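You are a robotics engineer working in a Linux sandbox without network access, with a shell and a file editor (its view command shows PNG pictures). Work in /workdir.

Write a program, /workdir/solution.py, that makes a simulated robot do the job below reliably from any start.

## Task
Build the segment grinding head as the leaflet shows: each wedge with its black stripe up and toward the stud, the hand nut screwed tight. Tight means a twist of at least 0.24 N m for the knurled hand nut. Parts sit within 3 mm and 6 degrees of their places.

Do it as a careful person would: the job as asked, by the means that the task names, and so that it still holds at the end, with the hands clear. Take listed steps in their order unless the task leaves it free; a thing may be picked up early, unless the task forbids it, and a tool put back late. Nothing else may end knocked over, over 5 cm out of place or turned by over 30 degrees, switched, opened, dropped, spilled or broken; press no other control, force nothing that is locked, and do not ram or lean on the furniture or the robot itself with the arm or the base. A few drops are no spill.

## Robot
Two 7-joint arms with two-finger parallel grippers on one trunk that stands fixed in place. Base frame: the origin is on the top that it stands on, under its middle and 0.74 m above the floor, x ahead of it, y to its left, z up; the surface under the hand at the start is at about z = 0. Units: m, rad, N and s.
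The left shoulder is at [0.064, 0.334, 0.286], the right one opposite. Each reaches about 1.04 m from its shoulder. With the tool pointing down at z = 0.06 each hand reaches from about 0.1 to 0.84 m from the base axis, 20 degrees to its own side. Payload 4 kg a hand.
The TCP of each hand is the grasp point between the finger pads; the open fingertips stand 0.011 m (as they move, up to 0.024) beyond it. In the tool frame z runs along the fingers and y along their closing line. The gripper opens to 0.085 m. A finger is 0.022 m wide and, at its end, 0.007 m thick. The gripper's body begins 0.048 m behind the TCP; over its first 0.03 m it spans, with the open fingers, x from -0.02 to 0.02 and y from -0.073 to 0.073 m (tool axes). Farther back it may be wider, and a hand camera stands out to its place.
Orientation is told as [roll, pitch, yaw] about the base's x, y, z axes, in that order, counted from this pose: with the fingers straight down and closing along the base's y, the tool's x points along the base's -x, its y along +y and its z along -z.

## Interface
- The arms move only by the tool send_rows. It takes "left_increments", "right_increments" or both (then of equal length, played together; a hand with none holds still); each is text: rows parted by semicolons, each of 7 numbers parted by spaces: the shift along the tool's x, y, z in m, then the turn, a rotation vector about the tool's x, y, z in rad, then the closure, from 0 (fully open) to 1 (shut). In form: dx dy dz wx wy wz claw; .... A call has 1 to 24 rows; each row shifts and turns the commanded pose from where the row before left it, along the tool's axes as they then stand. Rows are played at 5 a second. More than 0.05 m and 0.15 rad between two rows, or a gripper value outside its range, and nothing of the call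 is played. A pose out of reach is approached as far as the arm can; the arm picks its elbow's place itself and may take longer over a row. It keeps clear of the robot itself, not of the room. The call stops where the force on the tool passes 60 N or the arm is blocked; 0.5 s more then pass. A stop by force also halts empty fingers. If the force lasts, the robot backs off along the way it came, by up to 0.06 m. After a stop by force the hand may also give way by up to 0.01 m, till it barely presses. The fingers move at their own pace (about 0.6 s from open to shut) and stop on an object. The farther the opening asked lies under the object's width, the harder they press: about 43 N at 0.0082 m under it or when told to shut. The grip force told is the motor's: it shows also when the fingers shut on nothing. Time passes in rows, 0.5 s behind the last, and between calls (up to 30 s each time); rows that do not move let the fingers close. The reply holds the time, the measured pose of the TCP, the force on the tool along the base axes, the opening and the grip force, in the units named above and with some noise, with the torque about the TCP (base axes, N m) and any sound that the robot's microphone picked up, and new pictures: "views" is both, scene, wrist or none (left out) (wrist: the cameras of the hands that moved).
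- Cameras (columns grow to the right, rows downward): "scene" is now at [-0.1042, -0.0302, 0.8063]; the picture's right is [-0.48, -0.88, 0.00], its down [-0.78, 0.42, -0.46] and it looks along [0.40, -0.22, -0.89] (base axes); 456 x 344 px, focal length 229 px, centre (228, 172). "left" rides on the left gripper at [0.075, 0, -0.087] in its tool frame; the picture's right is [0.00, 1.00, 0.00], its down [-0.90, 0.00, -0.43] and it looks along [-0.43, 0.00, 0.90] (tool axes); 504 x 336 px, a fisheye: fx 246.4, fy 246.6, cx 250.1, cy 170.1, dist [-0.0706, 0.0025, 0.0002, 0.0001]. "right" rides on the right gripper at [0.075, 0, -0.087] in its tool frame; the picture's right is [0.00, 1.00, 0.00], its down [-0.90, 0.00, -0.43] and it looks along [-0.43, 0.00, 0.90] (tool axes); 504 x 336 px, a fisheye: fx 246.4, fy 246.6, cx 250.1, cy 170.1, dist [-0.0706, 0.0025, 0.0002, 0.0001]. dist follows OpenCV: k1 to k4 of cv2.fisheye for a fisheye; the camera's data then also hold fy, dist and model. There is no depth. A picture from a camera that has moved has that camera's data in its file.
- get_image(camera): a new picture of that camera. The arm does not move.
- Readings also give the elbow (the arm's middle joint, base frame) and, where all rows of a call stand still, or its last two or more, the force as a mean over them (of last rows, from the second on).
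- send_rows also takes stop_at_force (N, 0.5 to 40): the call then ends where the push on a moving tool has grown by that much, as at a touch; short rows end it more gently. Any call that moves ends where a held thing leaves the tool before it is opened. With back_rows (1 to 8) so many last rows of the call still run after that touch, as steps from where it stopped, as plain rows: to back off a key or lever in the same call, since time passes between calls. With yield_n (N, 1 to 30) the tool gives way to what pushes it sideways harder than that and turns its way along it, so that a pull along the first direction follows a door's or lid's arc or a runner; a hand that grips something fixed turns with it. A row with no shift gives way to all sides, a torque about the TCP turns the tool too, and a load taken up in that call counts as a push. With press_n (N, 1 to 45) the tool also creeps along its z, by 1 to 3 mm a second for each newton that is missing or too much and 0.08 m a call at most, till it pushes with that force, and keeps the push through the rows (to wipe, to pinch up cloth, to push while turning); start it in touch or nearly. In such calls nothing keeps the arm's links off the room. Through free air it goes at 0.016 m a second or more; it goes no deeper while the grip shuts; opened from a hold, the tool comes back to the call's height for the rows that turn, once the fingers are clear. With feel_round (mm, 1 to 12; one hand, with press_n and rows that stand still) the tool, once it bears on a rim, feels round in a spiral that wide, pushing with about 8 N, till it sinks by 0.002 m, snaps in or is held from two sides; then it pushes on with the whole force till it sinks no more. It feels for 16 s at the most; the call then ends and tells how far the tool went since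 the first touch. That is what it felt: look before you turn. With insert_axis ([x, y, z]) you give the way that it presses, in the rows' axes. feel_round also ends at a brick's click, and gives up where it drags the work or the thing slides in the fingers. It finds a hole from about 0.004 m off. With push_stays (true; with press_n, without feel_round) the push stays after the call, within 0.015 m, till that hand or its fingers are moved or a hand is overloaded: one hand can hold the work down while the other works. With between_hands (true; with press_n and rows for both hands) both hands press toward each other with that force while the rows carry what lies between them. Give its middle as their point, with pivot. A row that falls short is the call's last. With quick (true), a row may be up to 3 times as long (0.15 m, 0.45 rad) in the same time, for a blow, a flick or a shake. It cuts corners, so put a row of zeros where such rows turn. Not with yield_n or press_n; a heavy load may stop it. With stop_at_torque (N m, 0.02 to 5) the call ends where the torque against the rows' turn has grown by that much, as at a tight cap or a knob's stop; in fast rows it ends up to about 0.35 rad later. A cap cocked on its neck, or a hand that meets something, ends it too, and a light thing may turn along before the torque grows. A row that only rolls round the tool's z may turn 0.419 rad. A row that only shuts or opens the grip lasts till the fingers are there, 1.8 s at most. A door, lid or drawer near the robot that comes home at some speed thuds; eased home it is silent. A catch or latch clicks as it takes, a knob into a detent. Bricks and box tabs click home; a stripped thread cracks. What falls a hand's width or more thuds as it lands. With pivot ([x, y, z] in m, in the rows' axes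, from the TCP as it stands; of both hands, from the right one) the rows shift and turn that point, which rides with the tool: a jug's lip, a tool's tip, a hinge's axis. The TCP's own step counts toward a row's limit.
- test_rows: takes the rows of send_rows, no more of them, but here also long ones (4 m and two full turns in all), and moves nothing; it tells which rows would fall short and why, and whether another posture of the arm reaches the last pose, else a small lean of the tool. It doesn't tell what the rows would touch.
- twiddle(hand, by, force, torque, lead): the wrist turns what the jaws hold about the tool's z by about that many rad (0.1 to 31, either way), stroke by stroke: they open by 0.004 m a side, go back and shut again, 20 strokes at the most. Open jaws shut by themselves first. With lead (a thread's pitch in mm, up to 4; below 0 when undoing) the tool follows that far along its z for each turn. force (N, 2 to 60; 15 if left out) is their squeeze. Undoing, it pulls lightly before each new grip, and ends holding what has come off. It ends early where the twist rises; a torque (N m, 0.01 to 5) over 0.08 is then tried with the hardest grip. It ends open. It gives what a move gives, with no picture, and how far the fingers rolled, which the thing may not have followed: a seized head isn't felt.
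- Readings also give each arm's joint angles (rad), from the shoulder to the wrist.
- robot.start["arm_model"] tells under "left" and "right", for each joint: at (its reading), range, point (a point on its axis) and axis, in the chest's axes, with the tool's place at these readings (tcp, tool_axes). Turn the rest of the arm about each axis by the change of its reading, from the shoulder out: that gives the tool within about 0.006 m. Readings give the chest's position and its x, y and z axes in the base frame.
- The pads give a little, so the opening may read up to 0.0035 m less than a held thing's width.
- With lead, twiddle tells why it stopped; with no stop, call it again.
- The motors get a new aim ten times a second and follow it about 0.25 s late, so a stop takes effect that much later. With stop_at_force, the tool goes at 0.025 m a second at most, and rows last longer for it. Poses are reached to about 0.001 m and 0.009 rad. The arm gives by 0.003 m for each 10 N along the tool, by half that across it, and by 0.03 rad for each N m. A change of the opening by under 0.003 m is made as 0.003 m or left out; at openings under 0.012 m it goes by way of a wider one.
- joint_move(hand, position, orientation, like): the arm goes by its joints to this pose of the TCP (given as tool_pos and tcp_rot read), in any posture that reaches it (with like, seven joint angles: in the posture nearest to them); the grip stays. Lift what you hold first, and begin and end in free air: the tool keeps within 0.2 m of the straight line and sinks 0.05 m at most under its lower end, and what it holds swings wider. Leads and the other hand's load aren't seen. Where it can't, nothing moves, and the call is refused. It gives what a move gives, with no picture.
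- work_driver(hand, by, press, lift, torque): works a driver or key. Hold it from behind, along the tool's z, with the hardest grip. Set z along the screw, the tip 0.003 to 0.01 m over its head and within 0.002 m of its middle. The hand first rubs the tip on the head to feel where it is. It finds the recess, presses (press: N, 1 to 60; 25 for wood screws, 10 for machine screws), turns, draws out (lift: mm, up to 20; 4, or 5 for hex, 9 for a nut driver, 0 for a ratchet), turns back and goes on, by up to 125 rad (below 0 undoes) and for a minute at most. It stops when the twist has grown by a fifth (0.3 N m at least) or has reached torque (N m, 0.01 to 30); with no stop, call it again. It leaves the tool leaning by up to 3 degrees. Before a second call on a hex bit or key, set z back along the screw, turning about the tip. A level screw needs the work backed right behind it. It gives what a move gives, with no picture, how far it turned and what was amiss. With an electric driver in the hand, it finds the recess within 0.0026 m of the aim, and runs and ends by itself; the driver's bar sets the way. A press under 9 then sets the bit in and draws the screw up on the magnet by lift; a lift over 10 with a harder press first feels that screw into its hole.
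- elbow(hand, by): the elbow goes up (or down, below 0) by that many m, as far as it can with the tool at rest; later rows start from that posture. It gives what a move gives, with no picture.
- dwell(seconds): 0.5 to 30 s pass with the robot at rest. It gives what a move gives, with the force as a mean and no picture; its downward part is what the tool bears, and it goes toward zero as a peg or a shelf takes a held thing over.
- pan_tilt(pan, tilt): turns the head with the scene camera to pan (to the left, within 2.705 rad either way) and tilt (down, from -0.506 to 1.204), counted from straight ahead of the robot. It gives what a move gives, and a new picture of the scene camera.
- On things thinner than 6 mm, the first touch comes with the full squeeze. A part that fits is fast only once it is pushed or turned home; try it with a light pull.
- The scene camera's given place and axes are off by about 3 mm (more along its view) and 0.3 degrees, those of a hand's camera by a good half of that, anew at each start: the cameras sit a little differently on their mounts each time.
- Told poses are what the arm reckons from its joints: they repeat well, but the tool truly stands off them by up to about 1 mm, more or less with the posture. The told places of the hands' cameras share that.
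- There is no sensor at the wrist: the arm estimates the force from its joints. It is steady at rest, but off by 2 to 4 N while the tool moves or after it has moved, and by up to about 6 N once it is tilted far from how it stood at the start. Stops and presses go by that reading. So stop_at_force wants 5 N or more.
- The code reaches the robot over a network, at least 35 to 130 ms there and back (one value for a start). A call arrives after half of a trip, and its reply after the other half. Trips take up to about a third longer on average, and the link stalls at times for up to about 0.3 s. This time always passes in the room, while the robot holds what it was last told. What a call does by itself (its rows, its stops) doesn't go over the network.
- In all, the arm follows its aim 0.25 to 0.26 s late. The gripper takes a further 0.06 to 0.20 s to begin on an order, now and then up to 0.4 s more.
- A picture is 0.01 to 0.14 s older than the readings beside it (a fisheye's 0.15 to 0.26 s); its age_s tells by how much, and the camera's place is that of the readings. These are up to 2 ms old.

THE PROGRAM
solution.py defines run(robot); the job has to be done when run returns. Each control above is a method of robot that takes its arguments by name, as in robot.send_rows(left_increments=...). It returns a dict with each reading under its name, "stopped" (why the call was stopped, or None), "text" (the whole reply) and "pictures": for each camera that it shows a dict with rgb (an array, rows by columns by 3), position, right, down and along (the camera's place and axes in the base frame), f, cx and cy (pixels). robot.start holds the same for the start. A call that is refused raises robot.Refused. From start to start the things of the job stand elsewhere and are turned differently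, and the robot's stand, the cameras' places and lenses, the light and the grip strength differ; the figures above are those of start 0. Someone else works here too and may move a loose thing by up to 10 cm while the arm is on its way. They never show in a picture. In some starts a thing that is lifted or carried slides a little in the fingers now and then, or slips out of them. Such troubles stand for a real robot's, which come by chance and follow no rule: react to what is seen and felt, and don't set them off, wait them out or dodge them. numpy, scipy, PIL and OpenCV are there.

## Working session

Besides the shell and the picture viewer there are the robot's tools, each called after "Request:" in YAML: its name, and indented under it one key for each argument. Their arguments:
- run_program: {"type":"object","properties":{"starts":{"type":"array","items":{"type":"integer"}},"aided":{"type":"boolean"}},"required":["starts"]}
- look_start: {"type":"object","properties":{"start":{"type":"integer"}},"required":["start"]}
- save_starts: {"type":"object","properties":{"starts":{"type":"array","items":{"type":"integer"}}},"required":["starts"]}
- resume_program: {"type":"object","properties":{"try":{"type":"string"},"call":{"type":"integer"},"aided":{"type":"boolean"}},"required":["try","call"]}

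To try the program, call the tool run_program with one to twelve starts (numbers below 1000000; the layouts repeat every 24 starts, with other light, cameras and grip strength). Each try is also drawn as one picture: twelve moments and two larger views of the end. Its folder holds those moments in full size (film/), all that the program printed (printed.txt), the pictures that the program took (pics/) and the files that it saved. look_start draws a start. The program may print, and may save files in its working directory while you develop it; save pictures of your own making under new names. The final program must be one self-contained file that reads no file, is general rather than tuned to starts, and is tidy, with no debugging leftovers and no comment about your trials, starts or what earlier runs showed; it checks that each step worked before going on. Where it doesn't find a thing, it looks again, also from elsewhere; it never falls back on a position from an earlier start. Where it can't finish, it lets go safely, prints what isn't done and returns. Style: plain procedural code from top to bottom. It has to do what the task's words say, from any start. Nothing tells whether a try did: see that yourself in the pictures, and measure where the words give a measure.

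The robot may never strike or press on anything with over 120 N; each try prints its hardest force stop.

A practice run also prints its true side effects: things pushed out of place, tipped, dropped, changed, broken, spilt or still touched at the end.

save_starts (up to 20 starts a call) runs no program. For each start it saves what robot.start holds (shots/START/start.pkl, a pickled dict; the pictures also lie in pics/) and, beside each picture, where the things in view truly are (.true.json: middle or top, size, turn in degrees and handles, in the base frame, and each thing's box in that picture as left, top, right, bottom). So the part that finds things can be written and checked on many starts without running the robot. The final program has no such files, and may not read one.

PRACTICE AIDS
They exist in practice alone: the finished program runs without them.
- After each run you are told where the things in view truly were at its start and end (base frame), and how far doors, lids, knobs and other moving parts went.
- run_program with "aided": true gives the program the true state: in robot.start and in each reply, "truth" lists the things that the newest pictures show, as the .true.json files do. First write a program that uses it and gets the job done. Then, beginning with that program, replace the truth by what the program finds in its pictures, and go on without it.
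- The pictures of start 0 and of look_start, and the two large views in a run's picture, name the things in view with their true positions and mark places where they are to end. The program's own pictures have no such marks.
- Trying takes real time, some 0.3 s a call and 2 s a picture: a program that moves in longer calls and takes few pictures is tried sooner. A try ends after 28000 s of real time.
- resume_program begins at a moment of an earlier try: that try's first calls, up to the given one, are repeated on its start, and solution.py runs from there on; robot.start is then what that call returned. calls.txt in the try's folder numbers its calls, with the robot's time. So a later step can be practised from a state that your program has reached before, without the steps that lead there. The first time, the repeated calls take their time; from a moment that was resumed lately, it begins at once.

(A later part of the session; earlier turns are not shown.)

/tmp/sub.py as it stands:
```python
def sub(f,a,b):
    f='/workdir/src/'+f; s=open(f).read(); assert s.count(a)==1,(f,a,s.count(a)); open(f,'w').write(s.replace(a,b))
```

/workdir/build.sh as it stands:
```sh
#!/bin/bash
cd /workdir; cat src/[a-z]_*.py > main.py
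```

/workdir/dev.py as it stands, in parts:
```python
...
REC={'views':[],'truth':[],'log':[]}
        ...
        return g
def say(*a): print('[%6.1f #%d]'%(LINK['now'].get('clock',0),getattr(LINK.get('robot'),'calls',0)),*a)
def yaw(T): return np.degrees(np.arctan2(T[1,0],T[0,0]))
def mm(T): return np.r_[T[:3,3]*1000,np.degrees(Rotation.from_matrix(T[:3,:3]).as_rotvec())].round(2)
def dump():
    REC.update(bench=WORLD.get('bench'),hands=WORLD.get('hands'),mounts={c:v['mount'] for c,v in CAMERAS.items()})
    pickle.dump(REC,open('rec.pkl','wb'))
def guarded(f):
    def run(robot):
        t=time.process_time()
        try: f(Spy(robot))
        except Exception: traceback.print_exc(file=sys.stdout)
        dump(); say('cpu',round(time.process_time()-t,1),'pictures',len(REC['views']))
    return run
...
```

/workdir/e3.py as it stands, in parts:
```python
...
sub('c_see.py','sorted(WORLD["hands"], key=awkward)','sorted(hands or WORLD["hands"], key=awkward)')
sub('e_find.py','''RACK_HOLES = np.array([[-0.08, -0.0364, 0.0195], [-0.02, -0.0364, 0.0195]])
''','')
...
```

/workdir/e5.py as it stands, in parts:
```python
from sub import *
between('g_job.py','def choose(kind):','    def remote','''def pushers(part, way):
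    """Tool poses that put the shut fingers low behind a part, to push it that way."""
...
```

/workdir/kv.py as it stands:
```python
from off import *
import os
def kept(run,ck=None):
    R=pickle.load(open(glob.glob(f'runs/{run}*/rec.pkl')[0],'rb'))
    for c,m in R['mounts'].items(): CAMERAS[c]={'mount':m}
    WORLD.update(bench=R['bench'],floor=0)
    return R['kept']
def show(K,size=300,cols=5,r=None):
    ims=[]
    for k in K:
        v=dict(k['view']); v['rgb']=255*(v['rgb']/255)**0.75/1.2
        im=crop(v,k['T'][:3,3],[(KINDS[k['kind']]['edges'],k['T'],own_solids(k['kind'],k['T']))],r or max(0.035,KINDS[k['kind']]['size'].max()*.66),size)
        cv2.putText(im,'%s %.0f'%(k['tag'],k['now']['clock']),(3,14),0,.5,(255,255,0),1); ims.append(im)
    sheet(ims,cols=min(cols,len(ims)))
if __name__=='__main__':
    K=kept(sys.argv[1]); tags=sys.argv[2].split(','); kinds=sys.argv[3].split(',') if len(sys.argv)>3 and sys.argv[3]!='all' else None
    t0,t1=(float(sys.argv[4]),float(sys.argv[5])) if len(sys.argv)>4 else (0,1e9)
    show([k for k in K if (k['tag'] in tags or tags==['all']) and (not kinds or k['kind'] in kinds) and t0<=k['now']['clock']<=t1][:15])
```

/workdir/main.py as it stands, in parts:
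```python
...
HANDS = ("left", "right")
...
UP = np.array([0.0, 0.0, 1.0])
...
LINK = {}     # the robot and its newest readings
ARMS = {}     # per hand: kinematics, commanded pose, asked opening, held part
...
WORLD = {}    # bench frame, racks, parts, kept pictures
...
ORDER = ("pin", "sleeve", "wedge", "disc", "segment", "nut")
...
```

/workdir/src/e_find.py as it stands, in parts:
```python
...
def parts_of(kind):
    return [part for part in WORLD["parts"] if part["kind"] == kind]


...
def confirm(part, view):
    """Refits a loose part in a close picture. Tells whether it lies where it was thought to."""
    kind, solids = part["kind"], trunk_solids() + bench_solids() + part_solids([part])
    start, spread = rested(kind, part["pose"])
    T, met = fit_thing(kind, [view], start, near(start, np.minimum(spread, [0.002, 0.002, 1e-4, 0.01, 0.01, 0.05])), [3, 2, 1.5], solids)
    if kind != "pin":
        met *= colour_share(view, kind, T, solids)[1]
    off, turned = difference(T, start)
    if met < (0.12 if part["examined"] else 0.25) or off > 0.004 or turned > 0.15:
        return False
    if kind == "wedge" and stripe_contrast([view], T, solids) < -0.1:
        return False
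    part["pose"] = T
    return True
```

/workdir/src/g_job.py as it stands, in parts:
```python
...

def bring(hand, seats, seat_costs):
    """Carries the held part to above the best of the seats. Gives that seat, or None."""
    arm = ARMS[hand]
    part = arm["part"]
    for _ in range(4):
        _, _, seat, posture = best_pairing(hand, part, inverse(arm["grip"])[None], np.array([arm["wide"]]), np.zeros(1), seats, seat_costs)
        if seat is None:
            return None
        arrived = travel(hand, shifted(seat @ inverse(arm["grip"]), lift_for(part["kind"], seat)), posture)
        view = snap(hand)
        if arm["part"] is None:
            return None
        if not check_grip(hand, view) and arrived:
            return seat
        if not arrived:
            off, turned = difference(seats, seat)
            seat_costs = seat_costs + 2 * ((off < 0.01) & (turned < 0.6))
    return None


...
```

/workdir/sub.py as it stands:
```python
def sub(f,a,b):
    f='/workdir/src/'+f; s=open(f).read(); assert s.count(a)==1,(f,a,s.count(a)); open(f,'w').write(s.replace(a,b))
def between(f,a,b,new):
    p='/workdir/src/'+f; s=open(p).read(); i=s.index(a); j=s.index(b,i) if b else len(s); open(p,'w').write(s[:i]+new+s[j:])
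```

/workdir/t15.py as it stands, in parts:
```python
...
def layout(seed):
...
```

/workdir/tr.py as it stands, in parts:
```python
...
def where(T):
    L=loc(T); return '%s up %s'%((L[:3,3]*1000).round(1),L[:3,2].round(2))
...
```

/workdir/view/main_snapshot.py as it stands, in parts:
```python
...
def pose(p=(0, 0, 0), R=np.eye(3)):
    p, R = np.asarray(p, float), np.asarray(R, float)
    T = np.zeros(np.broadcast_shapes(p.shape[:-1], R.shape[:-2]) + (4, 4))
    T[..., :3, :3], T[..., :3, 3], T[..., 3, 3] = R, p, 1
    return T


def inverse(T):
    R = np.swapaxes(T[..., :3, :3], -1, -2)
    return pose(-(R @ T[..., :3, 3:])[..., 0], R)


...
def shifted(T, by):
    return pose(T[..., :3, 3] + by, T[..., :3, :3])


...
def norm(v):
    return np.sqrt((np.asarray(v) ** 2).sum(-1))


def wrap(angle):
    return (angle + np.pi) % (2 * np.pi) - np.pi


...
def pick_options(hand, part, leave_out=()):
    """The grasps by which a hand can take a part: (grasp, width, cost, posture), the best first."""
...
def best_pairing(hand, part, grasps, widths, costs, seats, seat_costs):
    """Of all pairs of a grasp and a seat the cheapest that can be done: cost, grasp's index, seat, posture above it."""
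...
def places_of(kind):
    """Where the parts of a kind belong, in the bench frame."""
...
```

View /workdir/runs/017_start8/film.png

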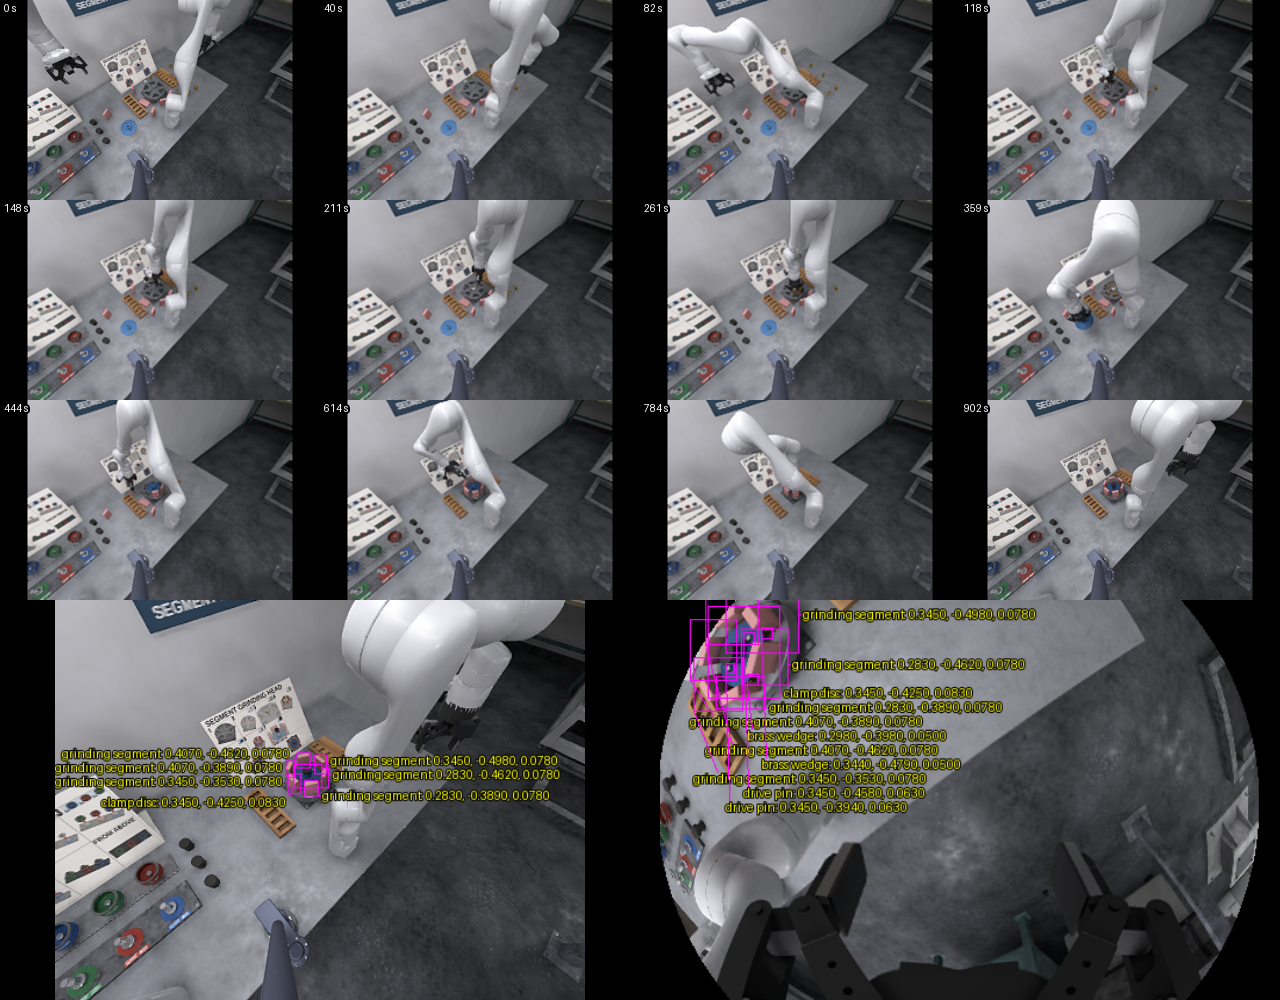

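```bash
cd /workdir; cat > lg.sh <<'EOF'
#!/bin/bash
# unusual events of runs
for r in "$@"; do for d in runs/$r*/; do echo "== $d"; grep -aE "stock|survey|FAILED|failed|NOT|NO PLAN|SLID|FORGET|FELT|identify|pins|PUSH|TABLE|DROP|REFUSED|Error|Traceback|Not done|stop:|SHOVED|tighten|cpu" $d/printed.txt | grep -av "it sank and bears again, or is held from two sides; the comm" | grep -av "stop: twiddle" | sed 's/ stopped in row.*hand)//; s/  */ /g' | cut -c1-${W:-150}; done; done
EOF
chmod +x lg.sh; ./lg.sh 017; grep -v "\[\]" view/rand.txt; wc -l view/rand.txt
```

```text
== runs/017_start0/
[ 26.0 #19] survey
[ 63.4 #60] stock {} ['right']
[ 420.6 #347] SLID [-1.7 -0. 0.7] -2.29 TRUE off [ 0.6 -0.1 0.2] tilt 0 (mine 2)
[ 422.5 #351] SLID [ 1.5 0. -2.2] 2.75 TRUE off [-0.3 2.6 -1.8] tilt 2 (mine 3)
[ 448.9 #371] FELT [0.27 3.79 1.08]: it sank and bears again, or is held fro
[ 517.4 #436] travel failed right
[ 517.4 #436] CLOSE IN FAILED
[ 539.4 #449] SLID [-1.7 0. -2.6] -0.46 TRUE off [-0.4 -0.4 -2.5] tilt 0 (mine 0)
[ 597.3 #494] FELT [-0.31 -0.36 10.49]: it sank and bears again, or is held fro
[ 808.0 #501] tighten True
[ 831.8 #517] cpu 40.6 pictures 84
== runs/017_start8/
[ 23.4 #19] survey
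[ 64.5 #61] stock {'pin': (0, 1)} ['right']
[ 103.5 #76] FORGET pin by examine [ 24. -245. 28.]
[ 103.5 #76] pins [('0.34', '[ 23.3 -245.2 28.4] up [0. 0. 1.]', 'TRUE off [ 0. -0.8 0.6] tilt 0 (mine 0)')]
[ 120.3 #92] SLID [ 0. 0. -3.6] 0.46 TRUE off [ 0. -1.2 -3.1] tilt 0 (mine 0)
[ 171.8 #142] SLID [ 0.3 -0. -5.5] -0.69 TRUE off [-0. -0.5 -0.8] tilt 0 (mine 0)
[ 171.8 #142] DELIVER FAILED held
[ 171.8 #142] DROP GENTLY
[ 194.4 #157] FORGET sleeve by examine [-0. -0. 64.]
[ 194.4 #157] identify sleeve 3 0.58 [-0.5 -0.6 61.1] up [0. 0. 1.] TRUE off [0.3 0.6 1.9] tilt 0 (mine 0)
[ 368.5 #311] SLID [ 0.3 0. 10.6] -0.0 TRUE off [-0.1 0.6 -0.4] tilt 0 (mine 0)
[ 451.1 #390] SLID [-0. 0. -3.8] -0.0 TRUE off [ 0.2 -1.2 -3.7] tilt 0 (mine 0)
[ 455.0 #397] SLID [-0.1 -0. 3.2] -1.15 TRUE off [-0.8 -0.7 -0.9] tilt 0 (mine 2)
[ 514.0 #448] SLID [-0.6 -0. 4.8] -0.92 TRUE off [-0.5 0.3 0.2] tilt 0 (mine 1)
[ 521.2 #454] plan segment right PUSH cost 8.3 [-23.5 126.9 9. ] up [-0.97 -0.24 0. ] w 0 tilt 14
[ 545.3 #464] SHOVED [-128. 0. 0.] [-141.6 127.2 9. ] up [-0.97 -0.24 -0. ]
[ 568.8 #480] FORGET segment by examine [-142. 127. 9.]
[ 568.8 #480] identify segment 3 0.65 [-138.8 127.3 9. ] up [0.98 0.19 0. ] TRUE off [-0.2 -0. 0. ] tilt 90 (mine 90)
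[ 591.5 #495] SLID [-2. 0. 1.3] 0.46 TRUE off [ 0. -0.1 1.9] tilt 0 (mine 0)
[ 615.5 #517] plan nut right TABLE cost 7.5 [-216.7 -88.3 10. ] up [0. 0. 1.] w 36 tilt 15
[ 641.9 #541] NOT CONFIRMED 0.65 [0. 0. 0.] 
[ 641.9 #541] CLOSE IN FAILED
[ 654.7 #553] FORGET nut by examine [-179. -241. 10.]
[ 654.7 #553] identify nut 3 0.47 [-179.1 -240.6 10. ] up [ 0. -0. 1.] 
[ 670.2 #568] SLID [0.5 0. 2.5] 0.23 
[ 681.4 #573] FELT [ 0.62 -0.32 11.37]: it sank and bears again, or is held fro
[ 884.4 #580] tighten True
[ 902.4 #593] cpu 47.9 pictures 98
3 010_start2 18 ['blocker']
5 010_start5 19 ['helper']
6 010_start9 21 ['blocker', "NOPLAN sleeve [('[-100.  -58.    7.] up [-0. -0.  1.]', [0.24])]", 'push wedge']
7 010_start12 19 ['blocker']
10 010_start18 20 ['push wedge']
21 010_start5 20 ['helper']
23 010_start12 18 ['helper']
25 010_start17 22 ['push wedge']
27 014_start4 23 ['push segment']
39 010_start12 19 ['helper']
40 010_start14 18 ['push sleeve']
44 016_start7 20 ['push segment']
54 010_start9 20 ['helper']
59 014_start4 21 ['blocker', 'blocker', 'blocker', "NOPLAN sleeve [('[-105.  -63.    7.] up [-0.  0.  1.]', [0.239])]"]
61 016_start8 19 ['push wedge']
62 016_start10 19 ['helper']
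69 010_start5 18 ['helper']
85 010_start5 20 ['helper']
87 010_start12 20 ['push segment']
92 016_start7 21 ['push sleeve']
96 view/rand.txt
```

```bash
cd /workdir; cat > t16.py <<'EOF'
from kv import *
K=kept('017_start8'); A=[k for k in K if k['tag']=='slid']+[k for k in K if k['tag']=='pick' and k['kind']=='nut']
K=kept('017_start0'); B=[k for k in K if k['tag']=='slid']
kept('017_start8'); show(A[:10],256,5); import shutil; shutil.copy('view/a.png','view/b.png')
kept('017_start0'); show(B+B[:2],256,5)
cv2.imwrite('view/a.png',np.vstack([cv2.imread('view/b.png'),cv2.imread('view/a.png')]))
EOF
python t16.py
```

```text
(no output)
```

View /workdir/view/a.png

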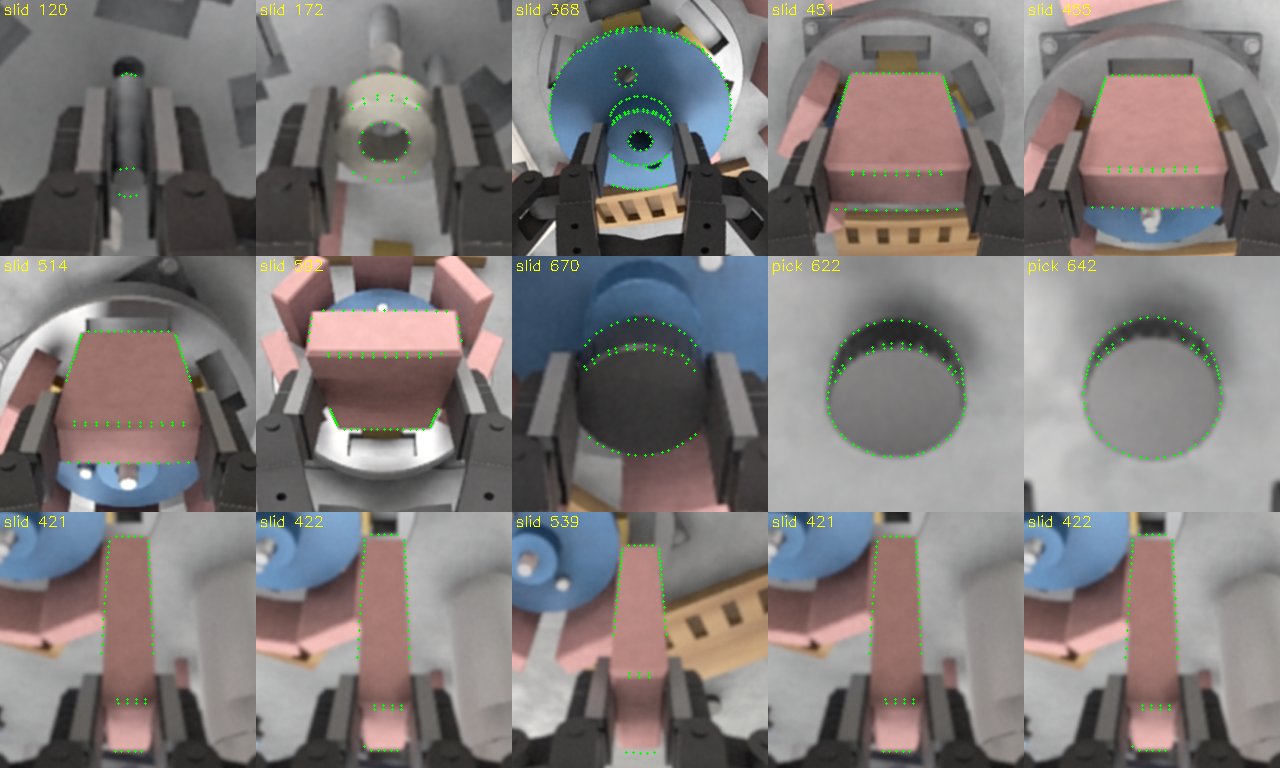

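```bash
cd /workdir; cat > e6.py <<'EOF'
from sub import *
sub('e_find.py','''    if kind != "pin":
        met *= colour''','''    if kind not in ("pin", "nut"):
        met *= colour''')
between('g_job.py','def bring(hand','        arrived = travel','''def seat_for(hand, seats, seat_costs):
    """The best seat for the held part and the posture above it. If the fingers are in the way, it stays a little short."""
    arm = ARMS[hand]
    held = inverse(arm["grip"])[None], np.array([arm["wide"]]), np.zeros(1)
    for short in (0, 0.003, 0.006):
        _, _, seat, posture = best_pairing(hand, arm["part"], *held, shifted(seats, short * UP), seat_costs)
        if seat is not None:
            return shifted(seat, -short * UP), posture
    return None, None


def bring(hand, seats, seat_costs):
    """Carries the held part to above the best of the seats. Gives that seat, or None."""
    arm = ARMS[hand]
    part = arm["part"]
    for _ in range(4):
        seat, posture = seat_for(hand, seats, seat_costs)
        if seat is None:
            return None
''')
EOF
python e6.py; ./build.sh; python t15.py 59; cat > t17.py <<'EOF'
from t15 import *
layout(59); p=parts_of('sleeve')[0]; print(where(p['pose']), where(pose(ARMS['right']['shoulder'])))
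for h in HANDS: print(h,len(pick_options(h,p,[q for q in WORLD['parts'] if 'rack' not in q['kind']])[0]))
EOF
python t17.py
```

```text
pin pin right True 0.8 [ -33. -197.   28.] up [-0. -0.  1.]
pin pin right True 0.9 [ -93. -192.   29.] up [-0. -0.  1.]
sleeve wedge right False 7.1 [-175.  -67.   20.] up [-0. -0.  1.]
sleeve segment right False 8.1 [-172.    6.   43.] up [-0. -0.  1.]
sleeve segment right False 8.7 [-141.   64.   43.] up [0. 0. 1.]
['blocker', 'blocker', 'blocker', "NOPLAN sleeve [('[-105.  -63.    7.] up [-0.  0.  1.]', [0.239])]"]
[-105.  -63.    7.] up [-0.  0.  1.] [-284.   94.  286.] up [ 0. -0.  1.]
left 0
right 0
```

View /workdir/view/a.png

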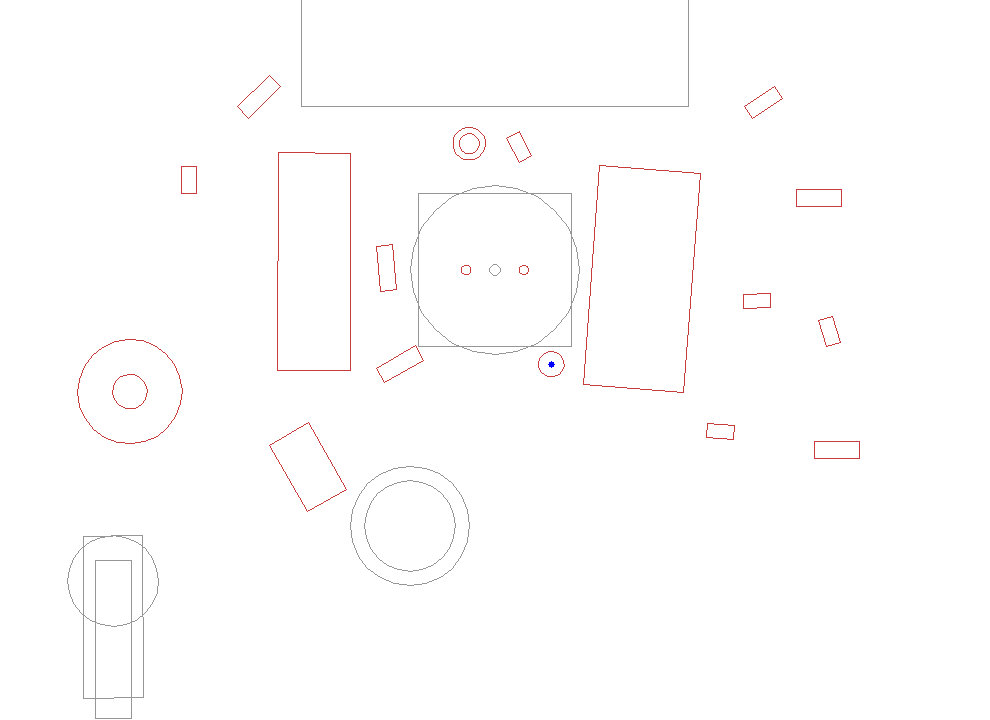

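```bash
cd /workdir; ls runs/017_start8 runs/017_start8/film | head -40; ls runs/017_start8/pics | tail -3; tail -3 runs/017_start8/calls.txt | cut -c1-200; cat runs/017_start8/film/*.json 2>/dev/null | head -c 600
```

```text
runs/017_start8:
calls.txt
film
film.png
pics
printed.txt
rec.pkl
solution.py

runs/017_start8/film:
00_0s.png
01_40s.png
02_82s.png
03_118s.png
04_148s.png
05_211s.png
06_261s.png
07_359s.png
08_444s.png
09_614s.png
10_784s.png
11_902s.png
637_right.png
642_right.json
642_right.png
591 897.9 s get_image
592 898.1 s test_rows
593 902.4 s send_rows
```

```bash
cd /workdir; python - <<'EOF'
s=open('dev.py').read()
s=s.replace("""def say(*a): print('[%6.1f #%d]'%(LINK['now'].get('clock',0),getattr(LINK.get('robot'),'calls',0)),*a)""",
"""def say(*a):
    with open('log.txt','a') as f: print('[%6.1f #%d]'%(LINK['now'].get('clock',0),getattr(LINK.get('robot'),'calls',0)),*a,file=f)
def verdict():
    T={(t['name'],tuple(t['centre'])):t for ts in REC['truth'][-2:] for t in ts or []}.values(); out={}
    for t in T:
        for k in ORDER:
            if k in t['name']:
                P=WORLD['bench']@places_of(k); d=norm(P[:,:3,3]-t['centre']); i=d.argmin()
                dy=abs(np.degrees(wrap(np.radians(t['yaw']-yaw(P[i]))))) if k=='wedge' else 0
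                out.setdefault(k,[]).append((d[i]*1000,max(min(t['tilt'],180-t['tilt']) if k!='wedge' else t['tilt'],dy)))
    print('VERDICT',{k:(len(v),round(max(a for a,b in v),1),round(max(b for a,b in v))) for k,v in out.items()})""")
s=s.replace("dump(); say('cpu'","dump(); REC['truth'][-1] and 'bench' in WORLD and verdict(); say('cpu'")
open('dev.py','w').write(s)
s=open('lg.sh').read().replace('printed.txt','log.txt').replace('|cpu"','|cpu|SIT"'); open('lg.sh','w').write(s)
EOF
cat solution.py
```

```text
import sys; sys.path.insert(0,"/workdir")
from tr import *
REC['loud']=True; REC['ck']=None
run=guarded(M.run)
```

Request:
run_program:
  starts: [18,17,10,4]
  aided: true

```text
start 18: the program ran to its end; ended at 881 s after 573 calls; force stops 0; side effects: none; picture: runs/018_start18/film.png
truly, at the start (base frame, m): grinding segment middle [0.485, -0.167, 0.043], turned -71.0 degrees; brass wedge middle [0.472, -0.384, 0.02], turned -140.0 degrees; grinding segment middle [0.175, -0.261, 0.043], turned 135.0 degrees; brass wedge middle [0.142, -0.627, 0.02], turned 170.0 degrees; grinding segment middle [0.193, -0.433, 0.043], turned -3.0 degrees; brass wedge middle [0.164, -0.763, 0.02], turned 174.0 degrees; grinding segment middle [0.386, -0.294, 0.043], turned 93.0 degrees; brass wedge middle [0.278, -0.861, 0.02], turned -31.0 degrees; grinding segment middle [0.305, -0.304, 0.043], turned -84.0 degrees; brass wedge middle [0.493, -0.312, 0.02], turned -169.0 degrees; grinding segment middle [0.416, -0.09, 0.043], turned -161.0 degrees; brass wedge middle [0.214, -0.507, 0.015], turned -86.0 degrees; drive pin middle [0.204, -0.664, 0.029], turned -170.0 degrees; drive pin middle [0.264, -0.654, 0.029], turned -170.0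 degrees; nylon sleeve middle [0.363, -0.669, 0.015], turned 161.0 degrees; clamp disc middle [0.199, -0.028, 0.013], turned 169.0 degrees
truly, at the end (base frame, m): grinding segment middle [0.345, -0.498, 0.078], turned -90.0 degrees; brass wedge middle [0.298, -0.452, 0.05], turned -149.0 degrees; grinding segment middle [0.283, -0.389, 0.078], turned 150.0 degrees; brass wedge middle [0.344, -0.371, 0.05], turned 91.0 degrees; grinding segment middle [0.407, -0.388, 0.078], turned 30.0 degrees; brass wedge middle [0.344, -0.479, 0.05], turned -90.0 degrees; grinding segment middle [0.344, -0.353, 0.078], turned 91.0 degrees; brass wedge middle [0.391, -0.398, 0.05], turned 30.0 degrees; grinding segment middle [0.282, -0.462, 0.078], turned -150.0 degrees; brass wedge middle [0.298, -0.398, 0.05], turned 150.0 degrees; grinding segment middle [0.407, -0.461, 0.078], turned -30.0 degrees; brass wedge middle [0.392, -0.452, 0.05], turned -30.0 degrees; drive pin middle [0.345, -0.458, 0.063], turned -125.0 degrees; drive pin middle [0.345, -0.393, 0.063], turned -140.0 degrees; nylon sleeve middle [0.345, -0.425, 0.063], turned 177.0 degrees; clamp disc middle [0.345, -0.425, 0.083], turned 90.0 degrees
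The grinding head is built and the nut is tight.
VERDICT {'segment': (6, np.float64(1.3), 0), 'wedge': (6, np.float64(0.9), 1), 'pin': (2, np.float64(1.2), 0), 'sleeve': (1, np.float64(0.9), 0), 'disc': (1, np.float64(0.8), 0)}

start 17: the program ran to its end; ended at 1158 s after 699 calls; force stops 0; side effects: none; picture: runs/018_start17/film.png
truly, at the start (base frame, m): grinding segment middle [0.092, 0.137, 0.009], turned 154.0 degrees; brass wedge middle [0.059, 0.063, 0.008], turned 5.0 degrees; grinding segment middle [0.117, 0.457, 0.043], turned -52.0 degrees; brass wedge middle [0.1, 0.257, 0.02], turned -23.0 degrees; grinding segment middle [0.372, 0.076, 0.043], turned 60.0 degrees; brass wedge middle [0.211, -0.242, 0.02], turned 154.0 degrees; grinding segment middle [0.15, 0.337, 0.043], turned -157.0 degrees; brass wedge middle [0.298, 0.275, 0.02], turned 113.0 degrees; grinding segment middle [0.24, 0.306, 0.043], turned 98.0 degrees; brass wedge middle [0.299, -0.142, 0.02], turned -67.0 degrees; grinding segment middle [0.267, 0.494, 0.043], turned 111.0 degrees; brass wedge middle [0.23, -0.113, 0.02], turned 96.0 degrees; drive pin middle [0.176, -0.059, 0.029], turned -180.0 degrees; drive pin middle [0.236, -0.058, 0.029], turned -180.0 degrees; nylon sleeve middle [0.352, -0.145, 0.007], turned 86.0 degrees; clamp disc middle [0.423, 0.543, 0.013], turned 49.0 degrees
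truly, at the end (base frame, m): 
The grinding head is built and the nut is tight.

start 10: the program ran to its end; ended at 1048 s after 665 calls; force stops 0; side effects: none; picture: runs/018_start10/film.png
truly, at the start (base frame, m): grinding segment middle [0.348, -0.196, 0.043], turned -87.0 degrees; brass wedge middle [0.313, -0.773, 0.02], turned 85.0 degrees; grinding segment middle [0.056, -0.452, 0.043], turned -85.0 degrees; brass wedge middle [0.041, -0.584, 0.02], turned -173.0 degrees; grinding segment middle [0.32, -0.152, 0.043], turned -97.0 degrees; brass wedge middle [0.077, -0.642, 0.02], turned -108.0 degrees; grinding segment middle [0.373, -0.455, 0.043], turned -161.0 degrees; brass wedge middle [0.012, -0.813, 0.02], turned 126.0 degrees; grinding segment middle [0.314, -0.361, 0.043], turned 152.0 degrees; brass wedge middle [0.12, -0.548, 0.02], turned -132.0 degrees; grinding segment middle [0.379, -0.565, 0.043], turned -109.0 degrees; brass wedge middle [0.144, -0.746, 0.02], turned 95.0 degrees; drive pin middle [0.232, -0.694, 0.029], turned 179.0 degrees; nylon sleeve middle [0.254, -0.782, 0.007], turned 12.0 degrees; clamp disc middle [0.194, -0.115, 0.013], turned -22.0 degrees; knurled hand nut middle [0.08, -0.732, 0.01], turned 15.0 degrees
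truly, at the end (base frame, m): grinding segment middle [0.245, -0.547, 0.078], turned -90.0 degrees; brass wedge middle [0.292, -0.449, 0.05], turned 30.0 degrees; grinding segment middle [0.183, -0.439, 0.078], turned -30.0 degrees; brass wedge middle [0.198, -0.502, 0.05], turned -151.0 degrees; grinding segment middle [0.308, -0.511, 0.078], turned 150.0 degrees; grinding segment middle [0.182, -0.511, 0.078], turned -150.0 degrees; grinding segment middle [0.246, -0.403, 0.078], turned 90.0 degrees; brass wedge middle [0.291, -0.502, 0.05], turned -30.0 degrees; grinding segment middle [0.307, -0.439, 0.078], turned -150.0 degrees; brass wedge middle [0.198, -0.448, 0.05], turned 150.0 degrees; drive pin middle [0.245, -0.443, 0.063], turned -121.0 degrees; drive pin middle [0.245, -0.507, 0.063], turned -136.0 degrees; nylon sleeve middle [0.246, -0.475, 0.063], turned 108.0 degrees; clamp disc middle [0.245, -0.476, 0.083], turned -90.0 degrees; knurled hand nut middle [0.245, -0.475, 0.106], turned 24.0 degrees; backing flange middle [0.165, 0.56, 0.007], turned -180.0 degrees
The grinding head is built and the nut is tight.
VERDICT {'segment': (6, np.float64(1.9), 0), 'wedge': (6, np.float64(1.3), 1), 'pin': (1, np.float64(1.3), 0), 'sleeve': (1, np.float64(2.1), 0), 'disc': (1, np.float64(0.9), 0), 'nut': (1, np.float64(1.2), 0)}

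start 4: the program ran to its end; ended at 902 s after 589 calls; force stops 0; side effects: none; picture: runs/018_start4/film.png
truly, at the start (base frame, m): grinding segment middle [0.163, -0.354, 0.043], turned -121.0 degrees; brass wedge middle [0.178, -0.48, 0.02], turned -144.0 degrees; grinding segment middle [0.19, -0.415, 0.043], turned -87.0 degrees; brass wedge middle [0.461, -0.631, 0.02], turned 5.0 degrees; grinding segment middle [0.154, -0.187, 0.043], turned 150.0 degrees; brass wedge middle [0.102, -0.602, 0.02], turned 112.0 degrees; grinding segment middle [0.232, -0.123, 0.043], turned -178.0 degrees; brass wedge middle [0.436, -0.714, 0.02], turned 4.0 degrees; grinding segment middle [0.376, -0.297, 0.043], turned 143.0 degrees; brass wedge middle [0.495, -0.536, 0.02], turned -107.0 degrees; grinding segment middle [0.263, -0.311, 0.043], turned 138.0 degrees; brass wedge middle [0.471, -0.363, 0.02], turned 143.0 degrees; drive pin middle [0.252, -0.618, 0.029], turned 176.0 degrees; drive pin middle [0.311, -0.623, 0.029], turned 176.0 degrees; nylon sleeve middle [0.377, -0.774, 0.007], turned -41.0 degrees; clamp disc middle [0.459, -0.079, 0.013], turned -178.0 degrees
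truly, at the end (base frame, m): grinding segment middle [0.282, -0.389, 0.078], turned -30.0 degrees; brass wedge middle [0.345, -0.479, 0.05], turned -90.0 degrees; grinding segment middle [0.345, -0.497, 0.078], turned -90.0 degrees; brass wedge middle [0.345, -0.371, 0.05], turned 90.0 degrees; grinding segment middle [0.407, -0.388, 0.078], turned 30.0 degrees; brass wedge middle [0.392, -0.398, 0.05], turned 30.0 degrees; grinding segment middle [0.407, -0.461, 0.078], turned 149.0 degrees; brass wedge middle [0.392, -0.452, 0.05], turned -30.0 degrees; grinding segment middle [0.282, -0.461, 0.078], turned 31.0 degrees; brass wedge middle [0.298, -0.452, 0.05], turned -149.0 degrees; grinding segment middle [0.345, -0.353, 0.078], turned 90.0 degrees; brass wedge middle [0.298, -0.398, 0.05], turned 150.0 degrees; drive pin middle [0.345, -0.458, 0.063], turned -154.0 degrees; drive pin middle [0.345, -0.394, 0.063], turned -170.0 degrees; nylon sleeve middle [0.345, -0.425, 0.063], turned 30.0 degrees; clamp disc middle [0.345, -0.425, 0.083], turned 90.0 degrees
The grinding head is built and the nut is tight.
VERDICT {'segment': (6, np.float64(1.7), 0), 'wedge': (6, np.float64(1.4), 1), 'pin': (2, np.float64(1.3), 0), 'sleeve': (1, np.float64(1.2), 0), 'disc': (1, np.float64(1.0), 0)}
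```

```bash
cd /workdir; ./lg.sh 018
```

```text
== runs/018_start10/
[ 30.2 #20] survey
[ 64.9 #60] stock {'segment rack': (0, 1), 'segment': (0, 1), 'wedge': (0, 1)} ['right']
[ 110.3 #73] SLID [-0. 0. -2.6] 0.0 TRUE off [ 0.6 0.2 -3.1] tilt 0 (mine 0)
[ 214.6 #161] FORGET wedge by examine [-204. -109. 22.]
[ 214.6 #161] identify wedge 3 0.23 [-207.7 -108.8 20. ] up [-0. -0. 1.] TRUE off [ 4.8 0.1 -0. ] tilt 0 (mine 0)
[ 227.5 #173] SLID [-1. 0. -4.5] -8.02 TRUE off [ 0.7 3.1 -3.8] tilt 0 (mine 8)
[ 249.0 #193] FELT [ 4.33 -0.91 4.06]: it sank and bears again, or is held fro
[ 270.1 #210] INSERT FAILED
[ 273.1 #211] DELIVER FAILED held
[ 295.6 #234] identify wedge 3 0.00
[ 295.6 #234] identify wedge 3 0.00
[ 295.6 #234] identify wedge 3 0.00
[ 309.1 #246] FORGET wedge by examine [ -39. -360. 20.]
[ 309.1 #246] identify wedge 3 0.56 [ -39.4 -360. 20. ] up [-0. -0. 1.] TRUE off [1.1 0.7 0. ] tilt 0 (mine 0)
[ 435.9 #355] survey
[ 475.7 #395] identify wedge 10 0.47 [-203.7 -108.6 20. ] up [-0. -0. 1.] TRUE off [ 0.9 -0.1 -0. ] tilt 0 (mine 0)
[ 475.7 #395] identify wedge 10 0.48 [-203.8 -108.6 20. ] up [-0. -0. 1.] TRUE off [ 0.9 -0.1 -0. ] tilt 0 (mine 0)
[ 584.6 #473] FORGET segment by examine [ 90. 304. 43.]
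[ 584.6 #473] identify segment 3 0.53 [ 75.4 322.5 42.5] up [0. 0. 1.] TRUE off [-0.2 1.4 0.5] tilt 0 (mine 0)
[ 610.4 #488] SLID [-0.4 0. -1.4] -2.52 TRUE off [-0.4 1.3 -1.5] tilt 0 (mine 2)
[ 806.2 #645] FELT [-0.64 0.31 10.6 ]: it sank and bears again, or is held fro
[1029.5 #652] tighten True
[1047.8 #665] cpu 81.0 pictures 112
== runs/018_start17/
[ 65.8 #41] survey
[ 109.4 #84] stock {'wedge': (0, 1), 'pin': (0, 1)} ['left', 'right']
[ 160.9 #99] FORGET pin by examine [ -70. -234. 28.]
[ 160.9 #99] pins [('0.37', '[ -69. -232.5 28.4] up [-0. -0. 1.]', 'TRUE off [ 0.9 -1.2 0.6] tilt 0 (mine 0)'), ('0.07', '[ -74.8 -235.9 40.5] up [-0.
[ 309.1 #207] FORGET wedge by examine [ 53. 101. 20.]
[ 309.1 #207] identify wedge 3 0.28 [ 51.4 105.7 20. ] up [0. 0. 1.] TRUE off [ 1.7 -5.1 0. ] tilt 0 (mine 0)
[ 428.6 #301] plan wedge left TABLE cost 10.3 [ 51.4 105.7 20. ] up [0. 0. 1.] w 14 tilt 15
[ 438.6 #308] CLOSE IN FAILED
[ 455.0 #320] FORGET wedge by examine [ 51. 106. 20.]
[ 455.0 #320] identify wedge 3 0.46 [ 53.2 101.4 20. ] up [-0. 0. 1.] TRUE off [-0. -0.8 -0. ] tilt 0 (mine 0)
[ 455.0 #320] plan wedge left TABLE cost 10.8 [ 53.2 101.4 20. ] up [-0. 0. 1.] w 14 tilt 15
[ 512.0 #362] plan wedge left TABLE cost 13.9 [-186.4 -111.6 7.9] up [-1. -0.09 0. ] w 30 tilt 15
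[ 532.9 #382] plan wedge left TABLE cost 9.9 [-178.5 -319.8 7.9] up [-1. -0. -0.] w 30 tilt 30
[ 774.7 #575] travel failed left
[ 774.7 #575] CLOSE IN FAILED
[ 774.7 #575] travel failed left
[ 774.7 #575] CLOSE IN FAILED
[ 774.7 #575] travel failed left
[ 774.7 #575] CLOSE IN FAILED
[ 774.7 #575] travel failed left
[ 774.7 #575] CLOSE IN FAILED
[ 774.7 #575] travel failed left
[ 774.7 #575] CLOSE IN FAILED
[ 774.7 #575] travel failed left
[ 774.7 #575] CLOSE IN FAILED
[ 774.7 #575] travel failed left
[ 774.7 #575] CLOSE IN FAILED
[ 774.7 #575] travel failed left
[ 774.7 #575] CLOSE IN FAILED
[ 774.7 #575] travel failed left
[ 774.7 #575] CLOSE IN FAILED
[ 774.7 #575] travel failed left
[ 774.7 #575] CLOSE IN FAILED
[ 774.7 #575] travel failed left
[ 774.7 #575] CLOSE IN FAILED
[ 774.7 #575] travel failed left
[ 774.7 #575] CLOSE IN FAILED
[ 774.7 #575] travel failed left
[ 774.7 #575] CLOSE IN FAILED
[ 774.7 #575] travel failed left
[ 774.7 #575] CLOSE IN FAILED
[ 774.7 #575] plan segment right TABLE cost 13.9 [-153.1 -37.5 9. ] up [-0.99 -0.14 0. ] w 50 tilt 0
[ 861.2 #617] SLID [-4. 0. 4.8] -0.23 TRUE off [1.2 0.3 5.6] tilt 180 (mine 0)
[ 887.1 #639] plan nut right TABLE cost 7.3 [-139.6 27.3 10. ] up [-0. -0. 1.] w 36 tilt 15
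[ 950.7 #679] FELT [0.05 0.15 8.5 ] None
[1139.3 #686] tighten True
[1157.6 #699] cpu 76.9 pictures 110
== runs/018_start18/
[ 30.5 #21] survey
[ 68.7 #61] stock {'sleeve': (0, 1)} ['right']
[ 168.6 #124] FORGET sleeve by examine [ 17. -245. 15.]
[ 168.6 #124] identify sleeve 3 0.65 [ 17.8 -243.9 14.8] up [ 0.18 -0.73 0.66] TRUE off [ 0.2 -0. 0.2] tilt 50 (mine 49)
[ 325.7 #264] plan wedge right TABLE cost 20.0 [-131.1 -81.8 15. ] up [-1. -0.07 0. ] w 40 tilt 15
[ 348.8 #284] plan wedge right TABLE cost 11.6 [ -39.7 -340.1 15. ] up [-1. -0. 0.] w 14 tilt 45
[ 364.4 #297] SLID [-1.6 -0. 0.6] 4.58 TRUE off [-0. 0.5 -0.2] tilt 1 (mine 5)
[ 604.8 #511] plan nut right TABLE cost 8.4 [-218.6 3.2 10. ] up [0. 0. 1.] w 36 tilt 30
[ 667.5 #550] FELT [-0.1 -0.55 10.12] None
[ 857.4 #557] tighten True
[ 881.2 #573] cpu 59.5 pictures 93
== runs/018_start4/
[ 24.6 #18] survey
[ 65.4 #60] stock {'segment rack': (0, 1), 'wedge': (0, 1), 'pin': (0, 1)} ['right']
[ 118.8 #75] FORGET pin by examine [ -93. -192. 29.]
[ 118.8 #75] pins [('0.17', '[ -92.6 -192.5 28.5] up [0. 0. 1.]', 'TRUE off [ 1.3 -0.4 0.5] tilt 0 (mine 0)'), ('0.05', '[ -98.3 -197. 40.5] up [-0. -
[ 155.4 #109] pins [('0.31', '[ -92.7 -192.8 28.4] up [ 0. -0. 1.]', 'TRUE off [ 0.4 -0.1 0.6] tilt 0 (mine 0)'), ('0.12', '[-115.5 -215.3 5. ] up [-1
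[ 176.0 #122] FORGET pin by examine [ -93. -193. 28.]
[ 176.0 #122] pins [('0.23', '[ -93.4 -193.4 28.4] up [0. 0. 1.]', 'TRUE off [1. 0.5 0.6] tilt 0 (mine 0)'), ('0.05', '[ -86.2 -195.7 40.5] up [-0. -0
[ 249.7 #194] FORGET wedge by examine [-169. -55. 21.]
[ 249.7 #194] identify wedge 3 0.29 [-168.4 -55.7 21. ] up [ 0.12 0.08 -0.99] TRUE off [ 2.5 0.5 -1. ] tilt 0 (mine 8)
[ 371.1 #304] plan wedge right TABLE cost 16.8 [-168.4 -55.7 21. ] up [ 0.12 0.08 -0.99] w 30 tilt 68
[ 413.3 #338] FORGET wedge by examine [-142. -299. 14.]
[ 413.3 #338] identify wedge 3 0.49 [-140.8 -299.7 5.4] up [0.7 0.71 0.12] TRUE off [-0.1 -0.4 -0.4] tilt 83 (mine 83)
[ 433.8 #355] SLID [-2.3 0. 2.1] 0.46 TRUE off [ 0. -0.3 1.4] tilt 0 (mine 1)
[ 554.3 #455] SLID [1.5 0. 3.9] -0.69 TRUE off [0.2 0.4 0.4] tilt 1 (mine 1)
[ 685.8 #566] FELT [-0.19 -0.04 10.18]: it sank and bears again, or is held fro
[ 877.6 #573] tighten True
[ 901.8 #589] cpu 74.9 pictures 99
```

```bash
cd /workdir; cat > t16.py <<'EOF'
from kv import *
rows=[]
def row(run,*spans):
    K=kept(run); A=[k for k in K for tag,a,b in spans if k['tag'] in tag and a<=k['now']['clock']<=b]
    A=(A*6)[:6]; show(A,213,6); rows.append(cv2.imread('view/a.png'))
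if __name__=='__main__':
    row('018_start10',('identify',200,215),('slid held',220,252))
    row('018_start17',('identify',290,310),('identify',440,456))
    row('018_start4',('identify',230,250),('pick held slid',372,400))
    row('018_start17',('slid held pick',780,875))
    cv2.imwrite('view/a.png',np.vstack(rows))
EOF
python t16.py; grep -a -A12 "plan segment left" runs/018_start17/log.txt | grep -a -B1 -m3 "travel failed" | cut -c1-150; ls runs/018_start17/pics | tail -4
```

```text
[ 774.7 #575] plan segment left head cost 4.1 [-153.1  -37.5    9. ] up [-0.99 -0.14  0.  ] w 50 tilt 45
[ 774.7 #575]   travel failed left
--
[ 774.7 #575] plan segment left head cost 4.5 [-153.1  -37.5    9. ] up [-0.99 -0.14  0.  ] w 50 tilt 45
[ 774.7 #575]   travel failed left
--
[ 774.7 #575] plan segment left head cost 5.6 [-153.1  -37.5    9. ] up [-0.99 -0.14  0.  ] w 50 tilt 45
[ 774.7 #575]   travel failed left
747_right.json
747_right.png
751_right.json
751_right.png
```

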